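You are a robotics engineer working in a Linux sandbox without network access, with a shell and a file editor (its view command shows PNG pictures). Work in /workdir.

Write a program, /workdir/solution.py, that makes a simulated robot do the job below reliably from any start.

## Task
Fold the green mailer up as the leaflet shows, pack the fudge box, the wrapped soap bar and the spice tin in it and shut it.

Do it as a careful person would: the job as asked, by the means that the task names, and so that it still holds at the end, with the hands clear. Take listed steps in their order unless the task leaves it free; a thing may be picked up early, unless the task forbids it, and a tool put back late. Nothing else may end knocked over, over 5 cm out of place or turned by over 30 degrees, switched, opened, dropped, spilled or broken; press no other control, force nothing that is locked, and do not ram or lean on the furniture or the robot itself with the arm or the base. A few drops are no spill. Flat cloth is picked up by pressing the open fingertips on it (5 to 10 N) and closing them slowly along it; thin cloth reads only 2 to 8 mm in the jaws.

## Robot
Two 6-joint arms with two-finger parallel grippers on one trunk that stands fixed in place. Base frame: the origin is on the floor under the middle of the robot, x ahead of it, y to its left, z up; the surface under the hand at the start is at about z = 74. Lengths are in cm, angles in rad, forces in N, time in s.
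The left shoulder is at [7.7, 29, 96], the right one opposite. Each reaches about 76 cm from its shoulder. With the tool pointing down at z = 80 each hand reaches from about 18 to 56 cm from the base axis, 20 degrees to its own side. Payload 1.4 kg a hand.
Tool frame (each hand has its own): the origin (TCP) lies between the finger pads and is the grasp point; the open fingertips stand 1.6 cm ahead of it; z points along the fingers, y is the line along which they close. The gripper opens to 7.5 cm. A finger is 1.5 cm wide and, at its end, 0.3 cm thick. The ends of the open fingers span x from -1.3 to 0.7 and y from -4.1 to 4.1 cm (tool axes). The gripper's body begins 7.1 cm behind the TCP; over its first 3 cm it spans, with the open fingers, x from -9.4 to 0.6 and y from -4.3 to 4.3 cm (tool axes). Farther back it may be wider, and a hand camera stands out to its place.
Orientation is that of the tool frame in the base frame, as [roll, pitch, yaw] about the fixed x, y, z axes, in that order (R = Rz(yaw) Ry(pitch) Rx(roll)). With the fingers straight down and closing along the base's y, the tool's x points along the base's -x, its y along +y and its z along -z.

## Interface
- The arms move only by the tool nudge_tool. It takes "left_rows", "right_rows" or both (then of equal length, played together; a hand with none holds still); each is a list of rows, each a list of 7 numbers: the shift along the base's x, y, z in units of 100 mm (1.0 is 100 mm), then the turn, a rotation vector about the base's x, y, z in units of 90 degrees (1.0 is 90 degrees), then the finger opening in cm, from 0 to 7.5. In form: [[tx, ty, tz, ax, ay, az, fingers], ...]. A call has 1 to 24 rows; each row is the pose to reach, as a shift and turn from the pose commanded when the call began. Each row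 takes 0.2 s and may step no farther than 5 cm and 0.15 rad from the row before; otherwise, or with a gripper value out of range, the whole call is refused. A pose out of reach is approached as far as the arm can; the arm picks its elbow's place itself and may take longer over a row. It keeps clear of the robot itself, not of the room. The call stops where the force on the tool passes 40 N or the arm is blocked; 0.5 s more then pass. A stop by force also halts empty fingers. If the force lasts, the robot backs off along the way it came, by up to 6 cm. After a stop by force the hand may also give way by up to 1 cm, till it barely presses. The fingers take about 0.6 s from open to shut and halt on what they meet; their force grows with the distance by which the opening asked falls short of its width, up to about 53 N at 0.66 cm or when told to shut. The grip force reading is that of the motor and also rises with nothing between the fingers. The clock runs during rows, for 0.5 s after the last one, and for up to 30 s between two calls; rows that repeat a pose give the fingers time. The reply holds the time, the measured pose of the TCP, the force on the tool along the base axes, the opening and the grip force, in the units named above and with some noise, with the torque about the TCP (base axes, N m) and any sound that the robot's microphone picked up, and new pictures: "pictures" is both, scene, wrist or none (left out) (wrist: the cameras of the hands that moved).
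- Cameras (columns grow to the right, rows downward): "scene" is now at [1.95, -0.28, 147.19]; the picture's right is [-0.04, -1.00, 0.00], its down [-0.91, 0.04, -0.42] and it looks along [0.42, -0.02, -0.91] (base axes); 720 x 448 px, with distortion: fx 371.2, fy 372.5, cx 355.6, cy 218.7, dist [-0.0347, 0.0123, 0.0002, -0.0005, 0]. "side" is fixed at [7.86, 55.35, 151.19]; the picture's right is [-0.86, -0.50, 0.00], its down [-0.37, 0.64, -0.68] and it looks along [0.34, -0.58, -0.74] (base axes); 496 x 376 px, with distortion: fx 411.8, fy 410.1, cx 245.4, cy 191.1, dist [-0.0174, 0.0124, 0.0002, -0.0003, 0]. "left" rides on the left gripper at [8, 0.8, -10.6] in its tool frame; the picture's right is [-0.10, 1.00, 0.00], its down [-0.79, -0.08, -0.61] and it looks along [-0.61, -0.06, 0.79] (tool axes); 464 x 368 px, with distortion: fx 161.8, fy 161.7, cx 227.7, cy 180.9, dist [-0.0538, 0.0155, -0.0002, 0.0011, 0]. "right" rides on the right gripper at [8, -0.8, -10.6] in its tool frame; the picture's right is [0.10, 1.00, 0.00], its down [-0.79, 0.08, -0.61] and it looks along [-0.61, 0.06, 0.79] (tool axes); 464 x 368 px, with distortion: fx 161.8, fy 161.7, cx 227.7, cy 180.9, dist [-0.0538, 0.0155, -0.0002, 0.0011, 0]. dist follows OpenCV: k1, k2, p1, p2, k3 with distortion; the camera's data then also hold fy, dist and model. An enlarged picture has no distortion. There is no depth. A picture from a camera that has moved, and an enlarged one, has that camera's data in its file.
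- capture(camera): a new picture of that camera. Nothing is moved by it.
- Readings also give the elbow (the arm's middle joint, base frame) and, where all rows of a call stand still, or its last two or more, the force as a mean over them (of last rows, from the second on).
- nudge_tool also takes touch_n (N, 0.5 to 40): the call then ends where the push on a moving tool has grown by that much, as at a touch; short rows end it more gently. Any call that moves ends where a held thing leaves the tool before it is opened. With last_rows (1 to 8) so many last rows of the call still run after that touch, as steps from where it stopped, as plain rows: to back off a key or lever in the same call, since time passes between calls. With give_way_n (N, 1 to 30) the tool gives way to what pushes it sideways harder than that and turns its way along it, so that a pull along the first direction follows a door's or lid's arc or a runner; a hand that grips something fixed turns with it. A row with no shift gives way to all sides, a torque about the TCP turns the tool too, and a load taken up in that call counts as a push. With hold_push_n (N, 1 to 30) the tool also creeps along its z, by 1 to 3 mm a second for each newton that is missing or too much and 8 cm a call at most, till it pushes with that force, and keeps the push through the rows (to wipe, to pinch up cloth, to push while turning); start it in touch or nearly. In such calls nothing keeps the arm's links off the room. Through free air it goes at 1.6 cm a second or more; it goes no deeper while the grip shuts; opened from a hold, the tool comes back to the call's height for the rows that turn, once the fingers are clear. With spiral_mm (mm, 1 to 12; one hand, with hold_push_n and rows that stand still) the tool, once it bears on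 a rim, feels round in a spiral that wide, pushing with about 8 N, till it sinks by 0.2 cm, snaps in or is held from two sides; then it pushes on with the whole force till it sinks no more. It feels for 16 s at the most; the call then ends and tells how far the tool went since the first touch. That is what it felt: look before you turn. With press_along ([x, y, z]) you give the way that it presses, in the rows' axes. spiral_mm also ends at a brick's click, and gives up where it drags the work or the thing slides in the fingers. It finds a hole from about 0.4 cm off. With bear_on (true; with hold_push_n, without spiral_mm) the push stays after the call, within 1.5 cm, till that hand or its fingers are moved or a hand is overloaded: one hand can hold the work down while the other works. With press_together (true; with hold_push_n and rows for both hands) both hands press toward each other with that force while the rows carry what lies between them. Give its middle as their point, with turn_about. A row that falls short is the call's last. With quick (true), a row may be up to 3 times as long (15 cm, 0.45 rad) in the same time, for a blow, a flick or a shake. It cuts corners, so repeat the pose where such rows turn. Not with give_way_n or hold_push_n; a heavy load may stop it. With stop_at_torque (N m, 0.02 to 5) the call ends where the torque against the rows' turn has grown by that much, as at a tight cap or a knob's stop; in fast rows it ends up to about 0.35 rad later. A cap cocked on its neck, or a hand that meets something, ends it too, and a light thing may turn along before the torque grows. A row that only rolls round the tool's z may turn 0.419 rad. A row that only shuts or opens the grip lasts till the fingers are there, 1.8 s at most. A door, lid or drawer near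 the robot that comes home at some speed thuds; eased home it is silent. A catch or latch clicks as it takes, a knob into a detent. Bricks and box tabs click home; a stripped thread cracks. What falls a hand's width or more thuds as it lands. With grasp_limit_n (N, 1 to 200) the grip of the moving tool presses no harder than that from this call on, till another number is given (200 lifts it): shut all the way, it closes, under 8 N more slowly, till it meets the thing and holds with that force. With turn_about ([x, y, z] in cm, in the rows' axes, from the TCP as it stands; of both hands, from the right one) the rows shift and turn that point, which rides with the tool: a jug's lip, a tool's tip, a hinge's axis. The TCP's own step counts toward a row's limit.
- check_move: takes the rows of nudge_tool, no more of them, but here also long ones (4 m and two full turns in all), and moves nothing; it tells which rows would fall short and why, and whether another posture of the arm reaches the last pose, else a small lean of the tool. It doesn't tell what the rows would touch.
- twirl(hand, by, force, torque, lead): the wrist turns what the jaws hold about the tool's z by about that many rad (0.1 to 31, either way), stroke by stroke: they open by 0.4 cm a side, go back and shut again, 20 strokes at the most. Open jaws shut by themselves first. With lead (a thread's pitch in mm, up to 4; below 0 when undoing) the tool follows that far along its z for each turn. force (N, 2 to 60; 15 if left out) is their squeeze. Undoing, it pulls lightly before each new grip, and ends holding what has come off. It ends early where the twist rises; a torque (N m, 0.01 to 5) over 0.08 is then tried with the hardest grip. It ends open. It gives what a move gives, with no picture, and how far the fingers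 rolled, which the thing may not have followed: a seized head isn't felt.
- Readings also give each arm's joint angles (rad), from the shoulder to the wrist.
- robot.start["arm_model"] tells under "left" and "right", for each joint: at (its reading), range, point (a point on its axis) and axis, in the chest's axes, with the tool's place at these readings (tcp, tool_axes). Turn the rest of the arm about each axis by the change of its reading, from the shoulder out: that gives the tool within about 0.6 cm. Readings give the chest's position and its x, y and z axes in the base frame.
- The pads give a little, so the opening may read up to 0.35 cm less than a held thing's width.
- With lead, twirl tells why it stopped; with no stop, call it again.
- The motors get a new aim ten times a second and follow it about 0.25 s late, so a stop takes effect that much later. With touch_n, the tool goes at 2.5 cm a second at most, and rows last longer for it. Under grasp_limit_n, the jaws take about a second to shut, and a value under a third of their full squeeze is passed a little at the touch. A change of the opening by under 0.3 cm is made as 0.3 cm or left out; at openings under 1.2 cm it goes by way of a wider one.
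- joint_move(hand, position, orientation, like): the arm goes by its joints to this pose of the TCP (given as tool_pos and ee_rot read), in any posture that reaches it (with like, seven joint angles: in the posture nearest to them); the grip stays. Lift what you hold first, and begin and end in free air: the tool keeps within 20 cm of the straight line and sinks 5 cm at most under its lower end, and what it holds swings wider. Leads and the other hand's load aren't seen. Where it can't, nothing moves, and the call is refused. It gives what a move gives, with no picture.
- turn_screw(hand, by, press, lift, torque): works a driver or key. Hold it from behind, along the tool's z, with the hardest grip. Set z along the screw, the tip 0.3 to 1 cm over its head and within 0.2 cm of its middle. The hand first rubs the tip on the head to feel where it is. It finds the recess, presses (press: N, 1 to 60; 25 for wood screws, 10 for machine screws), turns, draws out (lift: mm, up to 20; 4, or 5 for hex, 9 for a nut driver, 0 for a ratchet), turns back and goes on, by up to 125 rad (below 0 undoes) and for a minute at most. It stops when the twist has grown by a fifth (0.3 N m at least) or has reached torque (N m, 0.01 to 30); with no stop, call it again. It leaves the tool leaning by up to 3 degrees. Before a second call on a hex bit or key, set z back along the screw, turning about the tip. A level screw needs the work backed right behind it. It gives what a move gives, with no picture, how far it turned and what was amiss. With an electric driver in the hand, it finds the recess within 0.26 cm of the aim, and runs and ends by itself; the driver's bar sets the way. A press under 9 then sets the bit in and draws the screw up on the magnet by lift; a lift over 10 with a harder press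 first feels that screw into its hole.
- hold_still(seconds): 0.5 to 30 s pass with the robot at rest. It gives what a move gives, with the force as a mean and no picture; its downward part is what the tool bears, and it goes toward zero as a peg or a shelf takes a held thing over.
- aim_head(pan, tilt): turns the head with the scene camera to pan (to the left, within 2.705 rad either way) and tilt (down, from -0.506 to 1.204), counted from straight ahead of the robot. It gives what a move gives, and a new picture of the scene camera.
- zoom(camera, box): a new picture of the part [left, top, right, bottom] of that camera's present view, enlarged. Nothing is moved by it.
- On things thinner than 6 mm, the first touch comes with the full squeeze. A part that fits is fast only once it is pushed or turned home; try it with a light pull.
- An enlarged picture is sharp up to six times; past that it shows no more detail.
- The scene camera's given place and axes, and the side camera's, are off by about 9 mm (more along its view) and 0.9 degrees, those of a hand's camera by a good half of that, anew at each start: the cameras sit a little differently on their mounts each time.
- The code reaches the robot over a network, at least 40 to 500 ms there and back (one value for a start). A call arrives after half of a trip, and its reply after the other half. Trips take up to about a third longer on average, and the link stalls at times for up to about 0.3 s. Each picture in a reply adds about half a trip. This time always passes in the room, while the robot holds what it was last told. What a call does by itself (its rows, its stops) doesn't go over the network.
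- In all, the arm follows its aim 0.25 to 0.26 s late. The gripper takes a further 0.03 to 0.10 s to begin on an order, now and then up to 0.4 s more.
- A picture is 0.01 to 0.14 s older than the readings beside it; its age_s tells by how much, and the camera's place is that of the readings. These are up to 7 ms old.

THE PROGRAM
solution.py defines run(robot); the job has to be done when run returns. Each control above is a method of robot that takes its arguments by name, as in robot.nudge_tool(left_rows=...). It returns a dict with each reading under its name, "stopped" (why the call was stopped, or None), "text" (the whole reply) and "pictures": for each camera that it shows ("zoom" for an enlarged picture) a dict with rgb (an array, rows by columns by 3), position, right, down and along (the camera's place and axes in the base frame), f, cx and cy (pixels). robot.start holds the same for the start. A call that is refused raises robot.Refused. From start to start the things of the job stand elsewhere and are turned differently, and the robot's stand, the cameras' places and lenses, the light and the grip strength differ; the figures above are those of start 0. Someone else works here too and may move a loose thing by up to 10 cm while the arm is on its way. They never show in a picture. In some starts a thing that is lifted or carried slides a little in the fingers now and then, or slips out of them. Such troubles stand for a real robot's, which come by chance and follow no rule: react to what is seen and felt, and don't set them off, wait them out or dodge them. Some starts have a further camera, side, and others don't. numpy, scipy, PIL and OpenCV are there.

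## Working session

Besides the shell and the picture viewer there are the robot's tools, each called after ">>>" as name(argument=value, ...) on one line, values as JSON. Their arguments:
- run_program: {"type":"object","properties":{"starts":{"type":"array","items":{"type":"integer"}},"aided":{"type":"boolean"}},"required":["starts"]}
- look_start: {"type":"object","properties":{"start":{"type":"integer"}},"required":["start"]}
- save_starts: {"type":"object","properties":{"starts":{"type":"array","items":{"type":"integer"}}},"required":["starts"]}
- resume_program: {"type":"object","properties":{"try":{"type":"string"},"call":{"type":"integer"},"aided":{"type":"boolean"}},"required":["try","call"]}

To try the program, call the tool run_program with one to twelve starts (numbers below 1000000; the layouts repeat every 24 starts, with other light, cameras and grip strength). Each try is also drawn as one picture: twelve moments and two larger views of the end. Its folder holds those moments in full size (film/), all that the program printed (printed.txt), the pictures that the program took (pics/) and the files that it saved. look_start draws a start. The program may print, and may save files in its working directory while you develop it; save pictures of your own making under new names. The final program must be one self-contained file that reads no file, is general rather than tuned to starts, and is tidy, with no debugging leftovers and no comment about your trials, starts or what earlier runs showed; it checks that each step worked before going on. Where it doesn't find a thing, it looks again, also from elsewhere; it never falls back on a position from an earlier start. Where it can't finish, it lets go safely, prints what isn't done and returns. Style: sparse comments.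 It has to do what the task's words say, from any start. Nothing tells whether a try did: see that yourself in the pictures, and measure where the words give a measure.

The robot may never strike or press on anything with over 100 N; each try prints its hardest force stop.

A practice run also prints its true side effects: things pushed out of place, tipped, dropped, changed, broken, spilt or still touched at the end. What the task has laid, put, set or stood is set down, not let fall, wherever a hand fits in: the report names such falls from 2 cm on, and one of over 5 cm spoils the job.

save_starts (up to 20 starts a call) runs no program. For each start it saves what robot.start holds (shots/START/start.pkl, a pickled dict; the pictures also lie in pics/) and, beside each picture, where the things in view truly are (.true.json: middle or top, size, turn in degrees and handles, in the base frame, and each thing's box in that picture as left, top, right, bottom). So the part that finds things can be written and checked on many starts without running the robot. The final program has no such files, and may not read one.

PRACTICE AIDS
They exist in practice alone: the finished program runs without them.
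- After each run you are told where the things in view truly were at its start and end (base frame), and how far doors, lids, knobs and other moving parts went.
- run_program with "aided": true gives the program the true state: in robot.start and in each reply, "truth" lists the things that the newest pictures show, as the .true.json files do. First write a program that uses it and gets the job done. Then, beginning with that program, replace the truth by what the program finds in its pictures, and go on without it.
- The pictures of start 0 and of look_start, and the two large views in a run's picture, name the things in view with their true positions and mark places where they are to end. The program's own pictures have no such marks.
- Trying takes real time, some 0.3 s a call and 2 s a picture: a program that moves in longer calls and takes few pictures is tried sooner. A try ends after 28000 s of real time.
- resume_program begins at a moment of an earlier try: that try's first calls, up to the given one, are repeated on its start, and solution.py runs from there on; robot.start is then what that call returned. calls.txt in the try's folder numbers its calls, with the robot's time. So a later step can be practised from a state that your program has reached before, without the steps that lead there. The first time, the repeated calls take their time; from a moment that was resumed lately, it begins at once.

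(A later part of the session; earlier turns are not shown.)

```bash
cd /workdir && wc -l src/*.py && ls runs | tail -10
```

```text
  328 src/a_motion.py
  165 src/b_model.py
  256 src/c_vision.py
  136 src/c_watch.py
  114 src/d_eyes.py
  178 src/e_poses.py
  693 src/f_job.py
 1870 total
098_start205
098_start210
098_start216
098_start221
098_start225
098_start230
098_start236
099_start29
100_start29
101_start29
```

```bash
cd /workdir && cat src/a_motion.py src/b_model.py
```

```text
"""Folds the green mailer, packs the fudge, the soap and the tin in it, and shuts it."""
import copy
import re
from contextlib import suppress

import cv2
import numpy as np
from scipy import ndimage
from scipy.optimize import least_squares
from scipy.spatial.transform import Rotation

HANDS = ("left", "right")
SIDE = {"left": -1, "right": 1}
OTHER = {"left": "right", "right": "left"}
TABLE = 74.0
rad, ramp, norm = np.radians, np.interp, np.linalg.norm


class Stopped(Exception):
    """A move was cut short."""


class Stuck(Exception):
    """A step could not be done."""


def vec(*values):
    return np.array(values, float)


def unit(v):
    return np.asarray(v, float) / norm(v)


def turned(vector):
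    return cv2.Rodrigues(np.asarray(vector, float))[0]


def rotvec(R):
    return Rotation.from_matrix(R).as_rotvec()


def rot(axis, degrees):
    return turned(unit(axis) * rad(degrees))


def cos_sin(degrees):
    return np.cos(rad(degrees)), np.sin(rad(degrees))


def frame(z, x):
    z = unit(z)
    x = unit(x - z * (x @ z))
    return np.stack([x, np.cross(z, x), z], 1)


def twist(point, axis):
    S = np.zeros((4, 4))
    S[:3, :3] = np.cross(np.eye(3), axis)
    S[:3, 3] = np.cross(point, axis)
    return S


def swings(twists, angles):
    a = np.asarray(angles)[..., None, None]
    return np.eye(4) + np.sin(a) * twists + (1 - np.cos(a)) * (twists @ twists)


def carried(T, points):
    return (T[..., :3, :3] @ points[..., None])[..., 0] + T[..., :3, 3]


X, Y, Z = np.eye(3)
TCP, TIP, PALM, CAMERA = vec(0, 0, 0), vec(0, 0, 1.6), vec(0.6, 0, -7.1), vec(8, 0, -11.7)


# ---------------------------------------------------------------- the arms

class Kinematics:
    JOINTS = [0, 1, 3, 4, 5, 6]

    def __init__(self, model, chest):
        self.at = np.array(model["at"])[self.JOINTS]
        self.low, self.high = np.array(model["range"])[self.JOINTS].T
        self.point = np.array(model["point"])[self.JOINTS] + chest
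        self.axis = np.array([unit(model["axis"][i]) for i in self.JOINTS])
        self.tcp = np.array(model["tcp"]) + chest
        self.R = Rotation.from_matrix(np.array(model["tool_axes"]).T).as_matrix()
        self.twists = np.array([twist(p, a) for p, a in zip(self.point, self.axis)])

    def corrected(self, offsets, shift, tilt):
        new, B, foot = copy.copy(self), turned([*tilt, 0]), self.point[0]
        new.at, new.axis, new.R = self.at - offsets, self.axis @ B.T, B @ self.R
        new.point, new.tcp = ((p - foot) @ B.T + foot + shift for p in (self.point, self.tcp))
        new.twists = np.array([twist(p, a) for p, a in zip(new.point, new.axis)])
        return new

    def links(self, q):
        T = swings(self.twists, q - self.at)
        for i in range(1, 6):
            T[..., i, :, :] = T[..., i - 1, :, :] @ T[..., i, :, :]
        return T

    def pose(self, q):
        T = self.links(q)[..., 5, :, :]
        return carried(T, self.tcp), T[..., :3, :3] @ self.R

    def jacobian(self, q, at=TCP):
        T = self.links(q)
        axes = (T[:, :3, :3] @ self.axis[..., None])[..., 0]
        return np.cross(axes, carried(T[5], self.tcp + self.R @ at) - carried(T, self.point)), axes

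    def solve(self, p, R, q):
        low = np.maximum(self.low + 0.04, [-9, -9, 0.35, -9, -9, -9])
        for _ in range(50):
            pq, Rq = self.pose(q)
            miss = np.r_[p - pq, 20 * rotvec(R @ Rq.T)]
            if norm(miss) < 3e-3:
                break
            levers, axes = self.jacobian(q)
            J = np.r_[levers.T, 20 * axes.T]
            step = J.T @ np.linalg.solve(J @ J.T + 0.5 * np.eye(6), miss)
            q = np.clip(q + step * min(1, 0.4 / (np.abs(step).max() + 1e-9)), low, self.high - 0.04)
        return q, norm(miss)

    def reach(self, goal):
        """The joint angles for a goal, sought from a middling posture, and by how much they miss it."""
        ahead = goal.p - 20 * goal.R[:, 2] - self.point[0]
        home = self.point[3] - self.point[0]
        pan = np.arctan2(np.cross(home, ahead) @ self.axis[0], home[:2] @ ahead[:2])
        seeds = [vec(self.at[0] + pan, 0.5, 1.7, 1.0, 1.57, roll) for roll in (0, -1.4, 1.4)]
        return min((self.solve(goal.p, goal.R, q) for q in seeds), key=lambda found: round(found[1], 2))

    def spheres(self, q, grip, load=0):
        """Balls that fill the hand, a load of that radius in it, and the forearm."""
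        balls = [(0, 0, 0.5, load)] if load else []
        for z, back, thick in ((1.3, 0.9, 0.35), (0.2, 1.7, 0.5), (-1.2, 2.9, 0.75), (-2.6, 4.2, 1.1), (-4, 5.6, 1.6), (-5.6, 7.8, 2.3)):
            balls += [(x, side * (grip + thick) / 2, z, max(thick / 2, 0.4))
                      for x in np.linspace(0.4 - back, 0.2, int(back / 1.7) + 2) for side in (-1, 1)]
        wide = max(5, grip / 2 + 2.7) - 1.5
        balls += [(x, y, -8.6, 1.7) for x in np.linspace(-8.1, -0.7, 5) for y in np.linspace(-wide, wide, 4)]
        balls += [(-4.4, 0, z, 3.2) for z in (-12, -14.5, -17)] + [(x, 0, -12.8, 0.9) for x in (0, 2, 4, 6)] + [(8.7, 0, -11.7, 2.5)]
        balls, T = np.array(balls), self.links(q)
        hand = (balls[:, :3] @ self.R.T + self.tcp) @ T[..., 5, :3, :3].swapaxes(-1, -2) + T[..., 5, None, :3, 3]
        mix = np.zeros((9, 6))
        mix[:6, 2], mix[:6, 3] = np.linspace(1, 0, 6), np.linspace(0, 1, 6)
        mix[6:, 3], mix[6:, 4], mix[6:, 5] = (0.5, 0, 0), (0.5, 1, 0), (0, 0, 1)
        motor = carried(T[..., 4:5, :, :], self.point[4] + 3.2 * self.axis[4] * np.sign(self.axis[4] @ (self.point[4] - self.point[5])))
        return np.concatenate([hand, mix @ carried(T, self.point), motor], -2), np.r_[balls[:, 3], [4.2] * 9, 3.6]


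class Goal:
    """A pose of the TCP, a finger opening, and the force that the hand is to exert there."""

    def __init__(self, p, R, grip=None, force=(0, 0, 0), q=None):
        self.p, self.R, self.grip, self.force, self.q = np.asarray(p, float), R, grip, np.array(force, float), q

    def shifted(self, by):
        return Goal(self.p + by, self.R, self.grip)

    def raised(self, by):
        return self.shifted(Z * by)

    def backed(self, by):
        return self.shifted(-self.R[:, 2] * by)

    def slack(self):
        return self.shifted(0)

    def pushing(self, force):
        return Goal(self.p, self.R, self.grip, self.force + force)

    def opened(self, grip):
        return Goal(self.p, self.R, grip, self.force)


class Arm:
    """Turns wanted poses into commands that allow for the joints' friction and softness."""
    FRICTION = vec(0.005, 0.017, 0.014, 0.018, 0.018, 0.015)
    STIFFNESS = vec(80, 80, 80, 10, 10, 10) * 100

    def __init__(self, hand, start):
        self.hand, self.contact = hand, TIP
        self.nominal = self.kin = Kinematics(start["arm_model"][hand], np.array(start["chest position"]))
        self.read(start)
        self.rebase()
        self.grip = 7.5

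    def read(self, reply):
        h = self.hand
        self.reading = np.array(reply[h + "_tool_pos"], float), Rotation.from_euler("xyz", reply[h + "_ee_rot"]).as_matrix()
        self.joints, self.width = np.array(reply[h + "_joint angles"], float), reply[h + "_grip_width"]
        self.q = self.nominal.solve(*self.reading, self.joints[Kinematics.JOINTS])[0]

    def rebase(self):
        self.sent, self.want, self.lead, self.force = self.reading, self.q, np.zeros(6), np.zeros(3)
        self.adrift = True

    def point(self, at=TIP):
        p, R = self.kin.pose(self.q)
        return p + R @ at

    @property
    def here(self):
        return Goal(*self.kin.pose(self.q), self.grip)

    @property
    def shortfall(self):
        p, R = self.kin.pose(self.want)
        return p + R @ TIP - self.point()

    @property
    def exerted(self):
        """The force that the fingertips exert, judged by how far they fall short."""
        levers = self.kin.jacobian(self.q, TIP)[0]
        return self.force + np.linalg.solve(levers.T / self.STIFFNESS @ levers, self.shortfall)

    def path(self, goal, speed):
        """Joint angles and forces, row by row, from the last command to the goal."""
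        q, (p, R) = self.want, self.kin.pose(self.want)
        if goal.q is not None:
            probe = self.kin.pose(np.linspace(q, goal.q, 7))[0]
            n = int(max(norm(np.diff(probe, axis=0), axis=1).sum() / speed, np.abs(goal.q - q).max() / 0.1)) + 1
            qs = np.linspace(q, goal.q, n + 1)
        else:
            turn = rotvec(goal.R @ R.T)
            n = int(max(norm(goal.p - p) / speed, norm(turn) / 0.08, norm(goal.force - self.force) / 4)) + 1
            qs = [q]
            for s in np.arange(1, n + 1) / n:
                qs.append(self.kin.solve(p + (goal.p - p) * s, turned(turn * s) @ R, qs[-1])[0])
        return np.c_[qs, np.linspace(self.force, goal.force, n + 1)]

    def command(self, q, force, grip):
        self.lead = np.clip(self.lead + (q - self.want) * 4, np.minimum(-self.FRICTION, self.lead),
                            np.maximum(self.FRICTION, self.lead))
        self.want, self.force, self.grip = q, force, grip
        aim = q + self.lead + self.kin.jacobian(q, self.contact)[0] @ force / self.STIFFNESS
        p, R = self.nominal.pose(np.clip(aim, self.kin.low + 0.01, self.kin.high - 0.01))
        x, _, z = p + R @ CAMERA
        return p + X * max(0, ramp(z, [94, 100], [19, 10]) - x), R, grip

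    def correction(self):
        error = self.want - self.q
        held, way = self.nominal.solve(*self.sent, self.q)[0] - self.q, np.sign(error)
        self.lead = np.where(np.abs(error) > 0.002, way * np.clip(held * way, 0.85 * self.FRICTION, 0.05), held - error)
        return self.command(self.want, self.force, self.grip)


class Body:
    def __init__(self, robot):
        self.robot, self.heard = robot, ""
        self.arm = {h: Arm(h, robot.start) for h in HANDS}

    def move(self, ways, speed=2.5, rest=0, **options):
        """Runs each hand through its goals; the hands reach their n-th goals together."""
        rows = {h: [] for h in ways}
        for i in range(max(map(len, ways.values()))):
            goals = {h: way[min(i, len(way) - 1)] for h, way in ways.items()}
            paths = {h: self.arm[h].path(goal, speed) for h, goal in goals.items()}
            n = max(map(len, paths.values())) - 1
            for h, path in paths.items():
                arm, grip = self.arm[h], goals[h].grip
                grips = np.linspace(arm.grip, arm.grip if grip is None else grip, n + 1)
                states = np.array([ramp(np.linspace(0, len(path) - 1, n + 1), range(len(path)), c) for c in path.T]).T
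                rows[h] += [arm.command(state[:6], state[6:], g) for state, g in zip(states[1:], grips[1:])]
        self.play({h: seq + seq[-1:] * rest for h, seq in rows.items()}, **options)

    def settle(self, *hands):
        for _ in range(2):
            off = [h for h in hands if norm(self.arm[h].shortfall) > 0.15]
            self.play({h: [self.arm[h].correction()] * 2 for h in off})

    def anchor(self, h):
        """A stop leaves the commanded pose only roughly known; a move by joints sets it outright."""
        arm, (p, R) = self.arm[h], self.arm[h].sent
        try:
            arm.read(self.robot.joint_move(hand=h, position=p.tolist(), like=arm.joints.tolist(),
                                           orientation=Rotation.from_matrix(R).as_euler("xyz").tolist()))
            arm.adrift = False
        except self.robot.Refused:
            pass

    def fingers(self, grips, rest=3, **options):
        for h, grip in grips.items():
            self.arm[h].grip = grip
        self.play({h: [self.arm[h].sent + (grip,)] * rest for h, grip in grips.items()}, **options)

    def play(self, rows, carrying=False, **options):
        """Plays rows of commanded poses. Unless the hand is carrying, card that leaves the fingers is no loss."""
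        self.heard = ""
        while any(rows.values()):
            rows, args = self.shortened(rows), dict(options)
            for h, seq in rows.items():
                p0, R0 = self.arm[h].sent
                args[h + "_rows"] = [[*map(float, (p - p0) / 10), *map(float, rotvec(R @ R0.T) / (np.pi / 2)), float(grip)]
                                     for p, R, grip in seq[:24]]
                self.arm[h].sent = seq[:24][-1][:2]
            reply = self.robot.nudge_tool(**args)
            self.heard += reply["text"]
            for arm in self.arm.values():
                arm.read(reply)
            played, lost = 24, re.search(r"stopped in row (\d+).*left the tool", reply["text"])
            short = [h for h in rows if h + " hand out of reach" in reply["text"]]
            if lost and not carrying:
                played, count = int(lost.group(1)) - 1, max(map(len, rows.values()))
                for h, arm in self.arm.items():
                    rows.setdefault(h, [arm.sent + (arm.grip,)] * count)
                    arm.sent, arm.adrift = arm.reading, True
            elif reply["stopped"] or short:
                for h in HANDS if reply["stopped"] else short:
                    self.arm[h].rebase()
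                raise Stopped(reply["stopped"] or "out of reach")
            rows = {h: seq[played:] for h, seq in rows.items()}

    def shortened(self, rows):
        """The same rows, with more put in wherever a step would be too long."""
        out, last = {h: [] for h in rows}, {h: self.arm[h].sent for h in rows}
        for step in zip(*rows.values()):
            step = dict(zip(rows, step))
            turn = {h: rotvec(step[h][1] @ last[h][1].T) for h in rows}
            n = 1 + int(max(max(norm(step[h][0] - last[h][0]) / 4.8, norm(turn[h]) / 0.145) for h in rows))
            for h, (p, R, grip) in step.items():
                p0, R0 = last[h]
                out[h] += [(p0 + (p - p0) * s, turned(turn[h] * s) @ R0, grip) for s in np.arange(1, n + 1) / n]
                last[h] = (p, R)
        return out


# ---------------------------------------------------------------- the mailer
# Its axes: u along it to the right, v toward the lid, z up. Each panel has its parent, a point and
# the direction of its crease, and its outline on the flat blank. The base's own fold is how far it
# rocks back under the lid's weight.

def blank_panels():
    def mirrored(half):
        return half + [(-u, v) for u, v in half[::-1]]

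    notch = [(1.05 * np.cos(a), -11.8 + 1.05 * np.sin(a)) for a in rad([72, 36, 0])]
    panels = {
        "base": (None, (0, 5.65), (-1, 0), mirrored([(9.8, -5.65), (9.8, 5.65)])),
        "front": ("base", (0, -5.65), (-1, 0), mirrored(notch + [(9.5, -11.8), (9.5, -5.65)])),
        "back": ("base", (0, 5.65), (1, 0), mirrored([(9.5, 5.65), (9.5, 11.75)])),
        "lid": ("back", (0, 11.75), (1, 0), mirrored([(8.73, 11.75), (8.73, 22.8)])),
        "flap": ("lid", (0, 22.8), (1, 0), mirrored([(8.26, 22.8), (8.26, 26.2), (7.9, 27.25), (7.2, 27.95), (6.2, 28.3)])),
    }
    ear = [(9.5, 6.1), (14.3, 6.1), (14.76, 6.55), (14.76, 9.98), (12.25, 11.4), (9.5, 11.62)]
    wing = [(8.73, 11.95), (10.15, 12.5), (11.25, 13.2), (12.35, 14.35), (13.3, 15.7), (13.93, 16.85), (13.93, 20.28), (8.73, 22.17)]
    for h, s in SIDE.items():
        for name, parent, outline in (
                ("outer", "base", [(9.8, -5.8), (15.93, -5.8), (15.93, 5.8), (9.8, 5.8)]),
                ("top", h + " outer", [(15.93, -5.42), (16.57, -5.42), (16.57, 5.42), (15.93, 5.42)]),
                ("inner", h + " top", [(16.57, -5.39), (22.56, -5.07), (22.56, 5.07), (16.57, 5.39)]),
                ("front ear", "front", [(u, -v) for u, v in ear[::-1]]), ("back ear", "back", ear), ("wing", "lid", wing)):
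            panels[h + " " + name] = (parent, (s * outline[0][0], 0), (0, -s), [(s * u, v) for u, v in outline[::s]])
    return panels


CARD = 0.3
PANELS = blank_panels()
NAMES = list(PANELS)
PARENTS = [NAMES.index(p[0] or "base") for p in PANELS.values()]
HINGES = np.array([twist(vec(*p[1], 0), vec(*p[2], 0)) for p in PANELS.values()])
OUTLINES = [np.array(p[3]) for p in PANELS.values()]
SIDE_PARTS = ("outer", "top", "inner", "front ear", "back ear")


def panel_map():
    """Which panel covers each millimetre of the blank (-1: none)."""
    cells = np.full((640, 640), -1, np.int16)
    for i, outline in enumerate(OUTLINES):
        cv2.fillPoly(cells, [np.round((outline[:, ::-1] + 32) * 80).astype(np.int32)], i, shift=3)
    return cells


PANEL_MAP = panel_map()


def panel_at(uv):
    cell = np.clip(uv * 10 + 320.5, 0, 639).astype(int)
    return PANEL_MAP[cell[..., 0], cell[..., 1]]


def placements(states):
    """The panels' frames for states of x, y, turn and the creases' folds (cm and degrees)."""
    T = swings(HINGES, rad(states[..., 3:]))
    T[..., 0, :, :] = swings(twist(TCP, Z), rad(states[..., 2] - 90)) @ T[..., 0, :, :]
    T[..., 0, :2, 3] += states[..., :2]
    T[..., 0, 2, 3] += TABLE + CARD / 2
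    for i in range(1, len(NAMES)):
        T[..., i, :, :] = T[..., PARENTS[i], :, :] @ T[..., i, :, :]
    return T


class Mailer:
    """Where the mailer lies, and how far each crease is folded."""

    def __init__(self, state):
        self.state = np.r_[state, np.zeros(len(NAMES) + 3 - len(state))]
        self.x, self.y, self.turn = self.state[:3]
        self.origin, self.R = vec(self.x, self.y, TABLE), rot(Z, self.turn - 90)

    def __getitem__(self, crease):
        return self.state[NAMES.index(crease) + 3]

    def roll(self, h):
        return self[h + " top"] + self[h + " inner"]

    @property
    def latched(self):
        return [h for h in HANDS if self[h + " outer"] > 78 and self.roll(h) > 160]

    def folded(self, folds):
        return Mailer(np.r_[self.state[:3], [folds.get(name, self[name]) for name in NAMES]])

    def at(self, x, y, turn=0):
        return Mailer(np.r_[x, y, turn, self.state[3:]])

    def pitched(self, degrees, lift):
        """Tipped over its back crease, or for a negative angle over its front crease."""
        new, pivot, R = copy.copy(self), Y * np.copysign(5.65, degrees), rot(X, -degrees)
        new.origin, new.R = self.point(pivot - R @ pivot + Z * lift), self.R @ R
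        return new

    def point(self, local):
        return self.origin + local @ self.R.T

    def local(self, point, hand="right"):
        return (point - self.origin) @ self.R * vec(SIDE[hand], 1, 1)

    def surface(self):
        uv = np.mgrid[-23:23:0.6, -12:29:0.6].reshape(2, -1).T
        panel = panel_at(uv)
        return carried(placements(self.state)[panel], np.c_[uv, np.zeros(len(uv))])[panel >= 0]

    def goal(self, hand, point, z, x, grip=None, force=(0, 0, 0), at=TIP):
        """Brings the tool's point `at` to a point. It is given for the right hand; the left gets the mirror image."""
        mirror = vec(SIDE[hand], 1, 1)
        R = self.R @ frame(mirror * z, mirror * x)
        return Goal(self.point(mirror * point) - R @ (at * vec(1, SIDE[hand], 1)), R, grip, self.R @ (mirror * force))


# ---------------------------------------------------------------- ways through free air

class Room:
    """Distances to the table, the robot's front, some points and some balls."""
    CORNER, CELLS = vec(8, -64, TABLE), (80, 128, 44)

    def __init__(self, points, balls=((), ())):
        free = np.ones(self.CELLS, bool)
        cells = np.round(points - self.CORNER).astype(int)
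        free[tuple(cells[((cells >= 0) & (cells < self.CELLS)).all(1)].T)] = False
        for centre, radius in zip(*balls):
            low, high = (np.clip(centre - self.CORNER + way * radius + 0.5, 0, self.CELLS).astype(int) for way in (-1, 1))
            block = tuple(map(slice, low, high))
            free[block] &= norm(np.moveaxis(np.mgrid[block], 0, -1) + self.CORNER - centre, axis=-1) > radius
        self.distance = ndimage.distance_transform_edt(free).astype(np.float32) - 0.2

    def clearance(self, points):
        cells = np.clip(points - self.CORNER + 0.5, 0, np.array(self.CELLS) - 1).astype(int)
        front = np.maximum(points[..., 0] - 14.5, points[..., 2] - 90)
        beyond = np.maximum(points[..., 2] - TABLE - self.CELLS[2], 0)
        return np.minimum(self.distance[cells[..., 0], cells[..., 1], cells[..., 2]] + beyond,
                          np.minimum(points[..., 2] - TABLE + 0.7, front))

    def route(self, arm, goal, load=0):
        """Goals that take the arm to a goal: straight by its joints if that is clear, else by two postures on the way."""
        kin, grip = arm.kin, arm.grip if goal.grip is None else goal.grip
        start, end = arm.want, kin.reach(goal)[0]
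        blend = np.array([ramp(np.linspace(0, 3, 37), range(4), row) for row in np.eye(4)]).T

        def costs(vias):
            nodes = np.concatenate([np.tile(start, (len(vias), 1, 1)), vias, np.tile(end, (len(vias), 1, 1))], 1)
            points, radii = kin.spheres(blend @ nodes, grip, load)
            danger = np.maximum(2.4 + 0.3 * radii - (self.clearance(points) - radii), 0).max(-1) ** 3
            steps = norm(np.diff(points[:, :, ::6], axis=1), axis=-1).max(-1)
            return steps.sum(-1), (steps * 2 * (danger[:, 1:] + danger[:, :-1])).sum(-1)

        best = np.linspace(start, end, 4)[1:3]
        if costs(best[None])[1][0] < 6:
            return [Goal(goal.p, goal.R, grip, q=end)]
        outward = -Y * SIDE[arm.hand]
        near = [[q] + [kin.solve(p + shift, R, q)[0] for shift in
                       (-7 * R[:, 2], 9 * Z, 10 * outward + 4 * Z, 6 * Z - 7 * X, 16 * outward + 10 * Z - 5 * X)]
                for q in (start, end) for p, R in [kin.pose(q)]]
        vias = np.array([best] + [[a, b] for a in near[0] for b in near[1]])
        noise, low = np.random.default_rng(0), np.maximum(kin.low + 0.06, [-9, -9, 0.5, -9, -9, -9])
        for spread in np.geomspace(0.25, 0.04, 9):
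            kept = vias[np.argsort(sum(costs(vias)))[:4]]
            changes = noise.normal(size=(10, 4, 2, 6)) * (noise.random((10, 4, 2, 6)) < 0.5) * vec(0.5, 0.6, 0.7, 1, 1, 1.5)
            vias = np.r_[kept, np.clip(kept + spread * changes, low, kin.high - 0.06).reshape(-1, 2, 6)]
        return [Goal(*kin.pose(q), grip, q=q) for q in (*vias[np.argmin(sum(costs(vias)))], end)]
```

```bash
cd /workdir && cat src/e_poses.py
```

```text
# ---------------------------------------------------------------- where the fingers go
# Each is a goal for hand h at mailer m, written for the right hand in the mailer's axes.

FRONT, OUTWARD = -Y, X
LID_HINGE, LID_LENGTH = vec(0, 5.65, 6.25), 11.05


def lean(tilt, bearing=0):
    """The fingers' way for a hand that leans by tilt: at bearing 0 outward, at 90 toward the robot."""
    (c, s), (out, front) = cos_sin(tilt), cos_sin(bearing)
    return -vec(s * out, -s * front, c)


def slant(out, front):
    return -vec(np.tan(rad(out)), -np.tan(rad(front)), 1)


def tilted(out, front):
    R = rot(Y, out) @ rot(X, front)
    return -R[:, 2], -R[:, 1]


def finger(grip, which):
    return vec(0, which * grip / 2, 1.6)


def panel_axes(flat, inner, fold):
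    """The way along a panel and its inner normal, once it is folded from these."""
    c, s = cos_sin(fold)
    return flat * c + inner * s, inner * c - flat * s


def at_side_edge(m, h, fold, u, z, push, lift):
    along, normal = panel_axes(OUTWARD, Z, fold)
    aslant = rot(Z, 9)
    return m.goal(h, vec(u - 6.4, 0, z) + 6.4 * along, aslant @ slant(min(15, 85 - fold), -9), aslant @ FRONT, 7.5,
                  normal * lift - along * push, finger(7.5, -1))


def round_inner_wall(m, h, depth, grip, slope, front):
    along = panel_axes(OUTWARD, Z, slope)[0]
    return m.goal(h, vec(16.5, 0, CARD) + along * (6 - depth), panel_axes(-along, Y, front)[0], FRONT, grip)


def at_front_wall(m, h, fold, gain, gap=0):
    """The front finger's pad lifts the wall by its edge, and later its tip pushes on the face."""
    along, normal = panel_axes(FRONT, Z, fold)
    front, grip = ramp(fold, [60, 150], [18, 8]), ramp(fold, [50, 100], [7.5, 4])
    below = np.clip(6.3 * np.sin(rad(m["front"])) - 0.15, 0.3, 1.6)
    tip = along * 6.3 + below * slant(0, front) if fold < 72 else along * 4.65 - normal * 0.2
    force = normal * gain * ramp(fold - m["front"], [0, 15, 60, 80], [0, 4.2, 4.5, 5.5]) - along * ramp(fold, [30, 60], [6, 0])
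    return m.goal(h, vec(5, -5.65 - gap, 0.15) + tip, slant(ramp(fold, [20, 110], [14, 27]), front), OUTWARD, grip,
                  force, finger(grip, 1))


def under_lid(m, h, fold, gain, r, u, gap=0):
    along, normal = panel_axes(Y, Z, fold)
    tip = vec(u, 5.65, 0.15) + along * r - normal * (ramp(fold, [20, 70, 110], [2.6, 1.2, 0.6]) + gap)
    way = lean(ramp(fold, [20, 70, 120, 160], [58, 55, 40, 25]), ramp(fold, [20, 60, 110, 150], [5, -10, -10, 0]))
    return m.goal(h, np.maximum(tip, (-99, -99, 1.5)), way, FRONT, 0, normal * gain * 27 / r)


def on_back_wall(m, h, fold, r, press):
    return m.goal(h, vec(3, 5.65, 0.5) + panel_axes(Y, Z, fold)[0] * r, slant(15, -3), FRONT, 0, -press * Z)


def at_ear(m, h, wall, fold, gain, gap=0):
    back = wall == "back"
    give = ramp(fold, [0, 20, 60, 100, 140, 175], [0, 3, 3, 0, -6, -14]) * (gain > 0)
    up, inner = panel_axes(Y if back else FRONT, Z, m[wall] + give)
    along, normal = panel_axes(OUTWARD, inner, fold)
    tip = (vec(9.5, 5.65 if back else -5.65, 0.15) + up * (ramp(fold, [90, 150], [2.2, 1.5]) + 0.4 * back)
           + along * ramp(fold, [0, 40, 100, 150], [3.4, 2.8, 2.8, 3.5]) - normal * (0.6 + gap))
    if back:
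        tilt, bearing, roll = (ramp(fold, [20, 45, 60, 80, 100, 140, 160], row) for row in (
            [55, 50, 45, 45, 45, 45, 45], [-6, 25, 48, 65, 72, 76, 76], [8, 10, 5, 15, 35, 52, 55]))
        z = lean(tilt, bearing)
        x = rot(-z, roll) @ frame(z, rot(Z, -bearing) @ FRONT)[:, 0]
    else:
        z = slant(ramp(fold, [-30, 0, 90], [5, 10, 25]), ramp(fold, [0, 90, 170], [10, 12, 5]))
        x = rot(Z, np.clip(fold, 30, 90)) @ -OUTWARD
    return m.goal(h, tip, z, x, 0, normal * gain * ramp(fold, [60, 130, 175], [1.3, 2, 3]))


def round_ear(m, h, wall, fold, grip, press=0, u=9.7):
    back = wall == "back"
    up, inner = panel_axes(Y if back else FRONT, Z, fold)
    tilt = 40 - 0.7 * (92 - fold) if back else 18 + 0.7 * (92 - fold)
    return m.goal(h, vec(u, 5.65 if back else -5.65, 0.15) + up * 2.6 + inner * 3.7, *tilted(0, tilt), grip, -press * Z, TCP)


def lifting_side(m, h, fold, slope, r, grip, lift=0):
    along, normal = panel_axes(OUTWARD, Z, fold)
    tip = vec(9.8, 0, 0.15) + along * 6.77 + panel_axes(OUTWARD, Z, slope)[0] * r
    return m.goal(h, tip, *tilted(90 - slope, 25), grip, normal * lift)


def rolling_side(m, h, u, z, out, grip, push=0, press=0):
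    """The outer finger stands the outer wall up while the inner one rolls the inner wall over."""
    return m.goal(h, vec(u, ramp(out, [28, 55], [3.1, 1.5]), z), *tilted(out, ramp(out, [0, 28, 55], [49, 42, 30])), grip,
                  vec(-push, 0, -press), finger(grip, -1))


def astride_side(m, h, back, grip, press=0):
    return m.goal(h, vec(9.55, 3.1, 2), *tilted(0, 49), grip).backed(back).pushing(-press * Z)


def astride_front(m, h, grip):
    return m.goal(h, vec(3.2, -5.65, 3.8), slant(18, 4), OUTWARD, grip)


def on_ridge(m, h, z, press, inward=0):
    return m.goal(h, vec(9.4 - inward / 20, -4.1, z), *tilted(-inward, 56), 1.5, -press * Z, PALM)


def round_lid(m, h, fold, u, ahead, grip, r=6.8, pull=0):
    """From the side, with the front fingertip that far ahead of the lid."""
    up, inner = panel_axes(Z, FRONT, fold)
    return m.goal(h, LID_HINGE + OUTWARD * u + up * r + inner * ahead, panel_axes(-up, -OUTWARD, 58)[0], up, grip,
                  (inner - up) * pull, finger(grip, -1))


def round_wing(m, h, fold, tilt, grip, r=4):
    up, inner = panel_axes(Z, FRONT, lid_tilt(m))
    along = panel_axes(OUTWARD, inner, fold)[0]
    return m.goal(h, LID_HINGE + OUTWARD * 8.73 + up * 7.2 + along * r, panel_axes(-up, -along, tilt)[0], along, grip, at=TCP)


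def lid_tilt(m):
    return m["back"] + m["lid"] - 90


def on_outside(lid, r, flap=0, s=0):
    """A point on the outside of the lid, or of its flap."""
    along, inner = panel_axes(Z, FRONT, lid + flap)
    return LID_HINGE + OUTWARD * 3 + panel_axes(Z, FRONT, lid)[0] * r + along * s - inner * 0.15


def from_top(tilt, out):
    return panel_axes(-panel_axes(Z, FRONT, tilt)[0], -OUTWARD, out)[0], OUTWARD


def at_flap(m, h, lid, fold, tilt, grip, s, force, at):
    return m.goal(h, on_outside(lid, LID_LENGTH, fold - lid, s), *from_top(tilt, 10), grip, force, at)


def over_corner(m, h, lid, flap, s, r, gap, press=0, least_tilt=0):
    """The front finger on the flap and the rear one on the lid."""
    front, inner = on_outside(lid, LID_LENGTH, flap, s), panel_axes(Z, FRONT, lid)[1]
    span = on_outside(lid, r) - front
    tilt = max(least_tilt, np.degrees(np.arctan2(span[2], span[1])))
    grip = min(7.5, span @ inner / (panel_axes(Y, Z, tilt)[0] @ inner) + gap)
    return m.goal(h, front, *from_top(tilt, 16), grip, -press * Z, finger(grip, 1))


def on_lid(m, h, lid, r, press=0, tilt=0, grip=7.5):
    return m.goal(h, on_outside(lid, r), *from_top(tilt, 10), grip, -press * Z, finger(grip, -1))


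def beside_box(m, h):
    return m.goal(h, (16, 0, 19), lean(55), OUTWARD, 0)


def parked(h):
    return Goal(vec(27, -40 * SIDE[h], 98), frame(-Z, -X), 0)


def round_good(kind, centre, axes, grip):
    """The hand leans along the first of the good's axes and closes along the second."""
    return Goal(centre + axes @ vec(0.5 if kind == "tin" else 1.3, 0, 1.1), axes @ frame(panel_axes(-Z, -X, 24)[0], X), grip)


SIGHTS = [((12, 0, 10), lean(0), FRONT), ((22, 0, 7), lean(15), FRONT), ((14, -4, 12), tilted(45, 25)[0], FRONT),
          ((11, 3, 7), tilted(0, 49)[0], FRONT), ((12, -8, 14), slant(10, -10), FRONT), ((20, -8, 16), lean(10), FRONT - X),
          ((11, 6, 10), lean(55, -10), FRONT), ((10, 3, 13), lean(58), Z), ((13, 2, 13), lean(55), OUTWARD),
          ((13, -3, 15), slant(16, 20), OUTWARD), ((15, -2, 9), tilted(0, 20)[0], OUTWARD), ((15, -4, 7), slant(18, 4), OUTWARD)]
```

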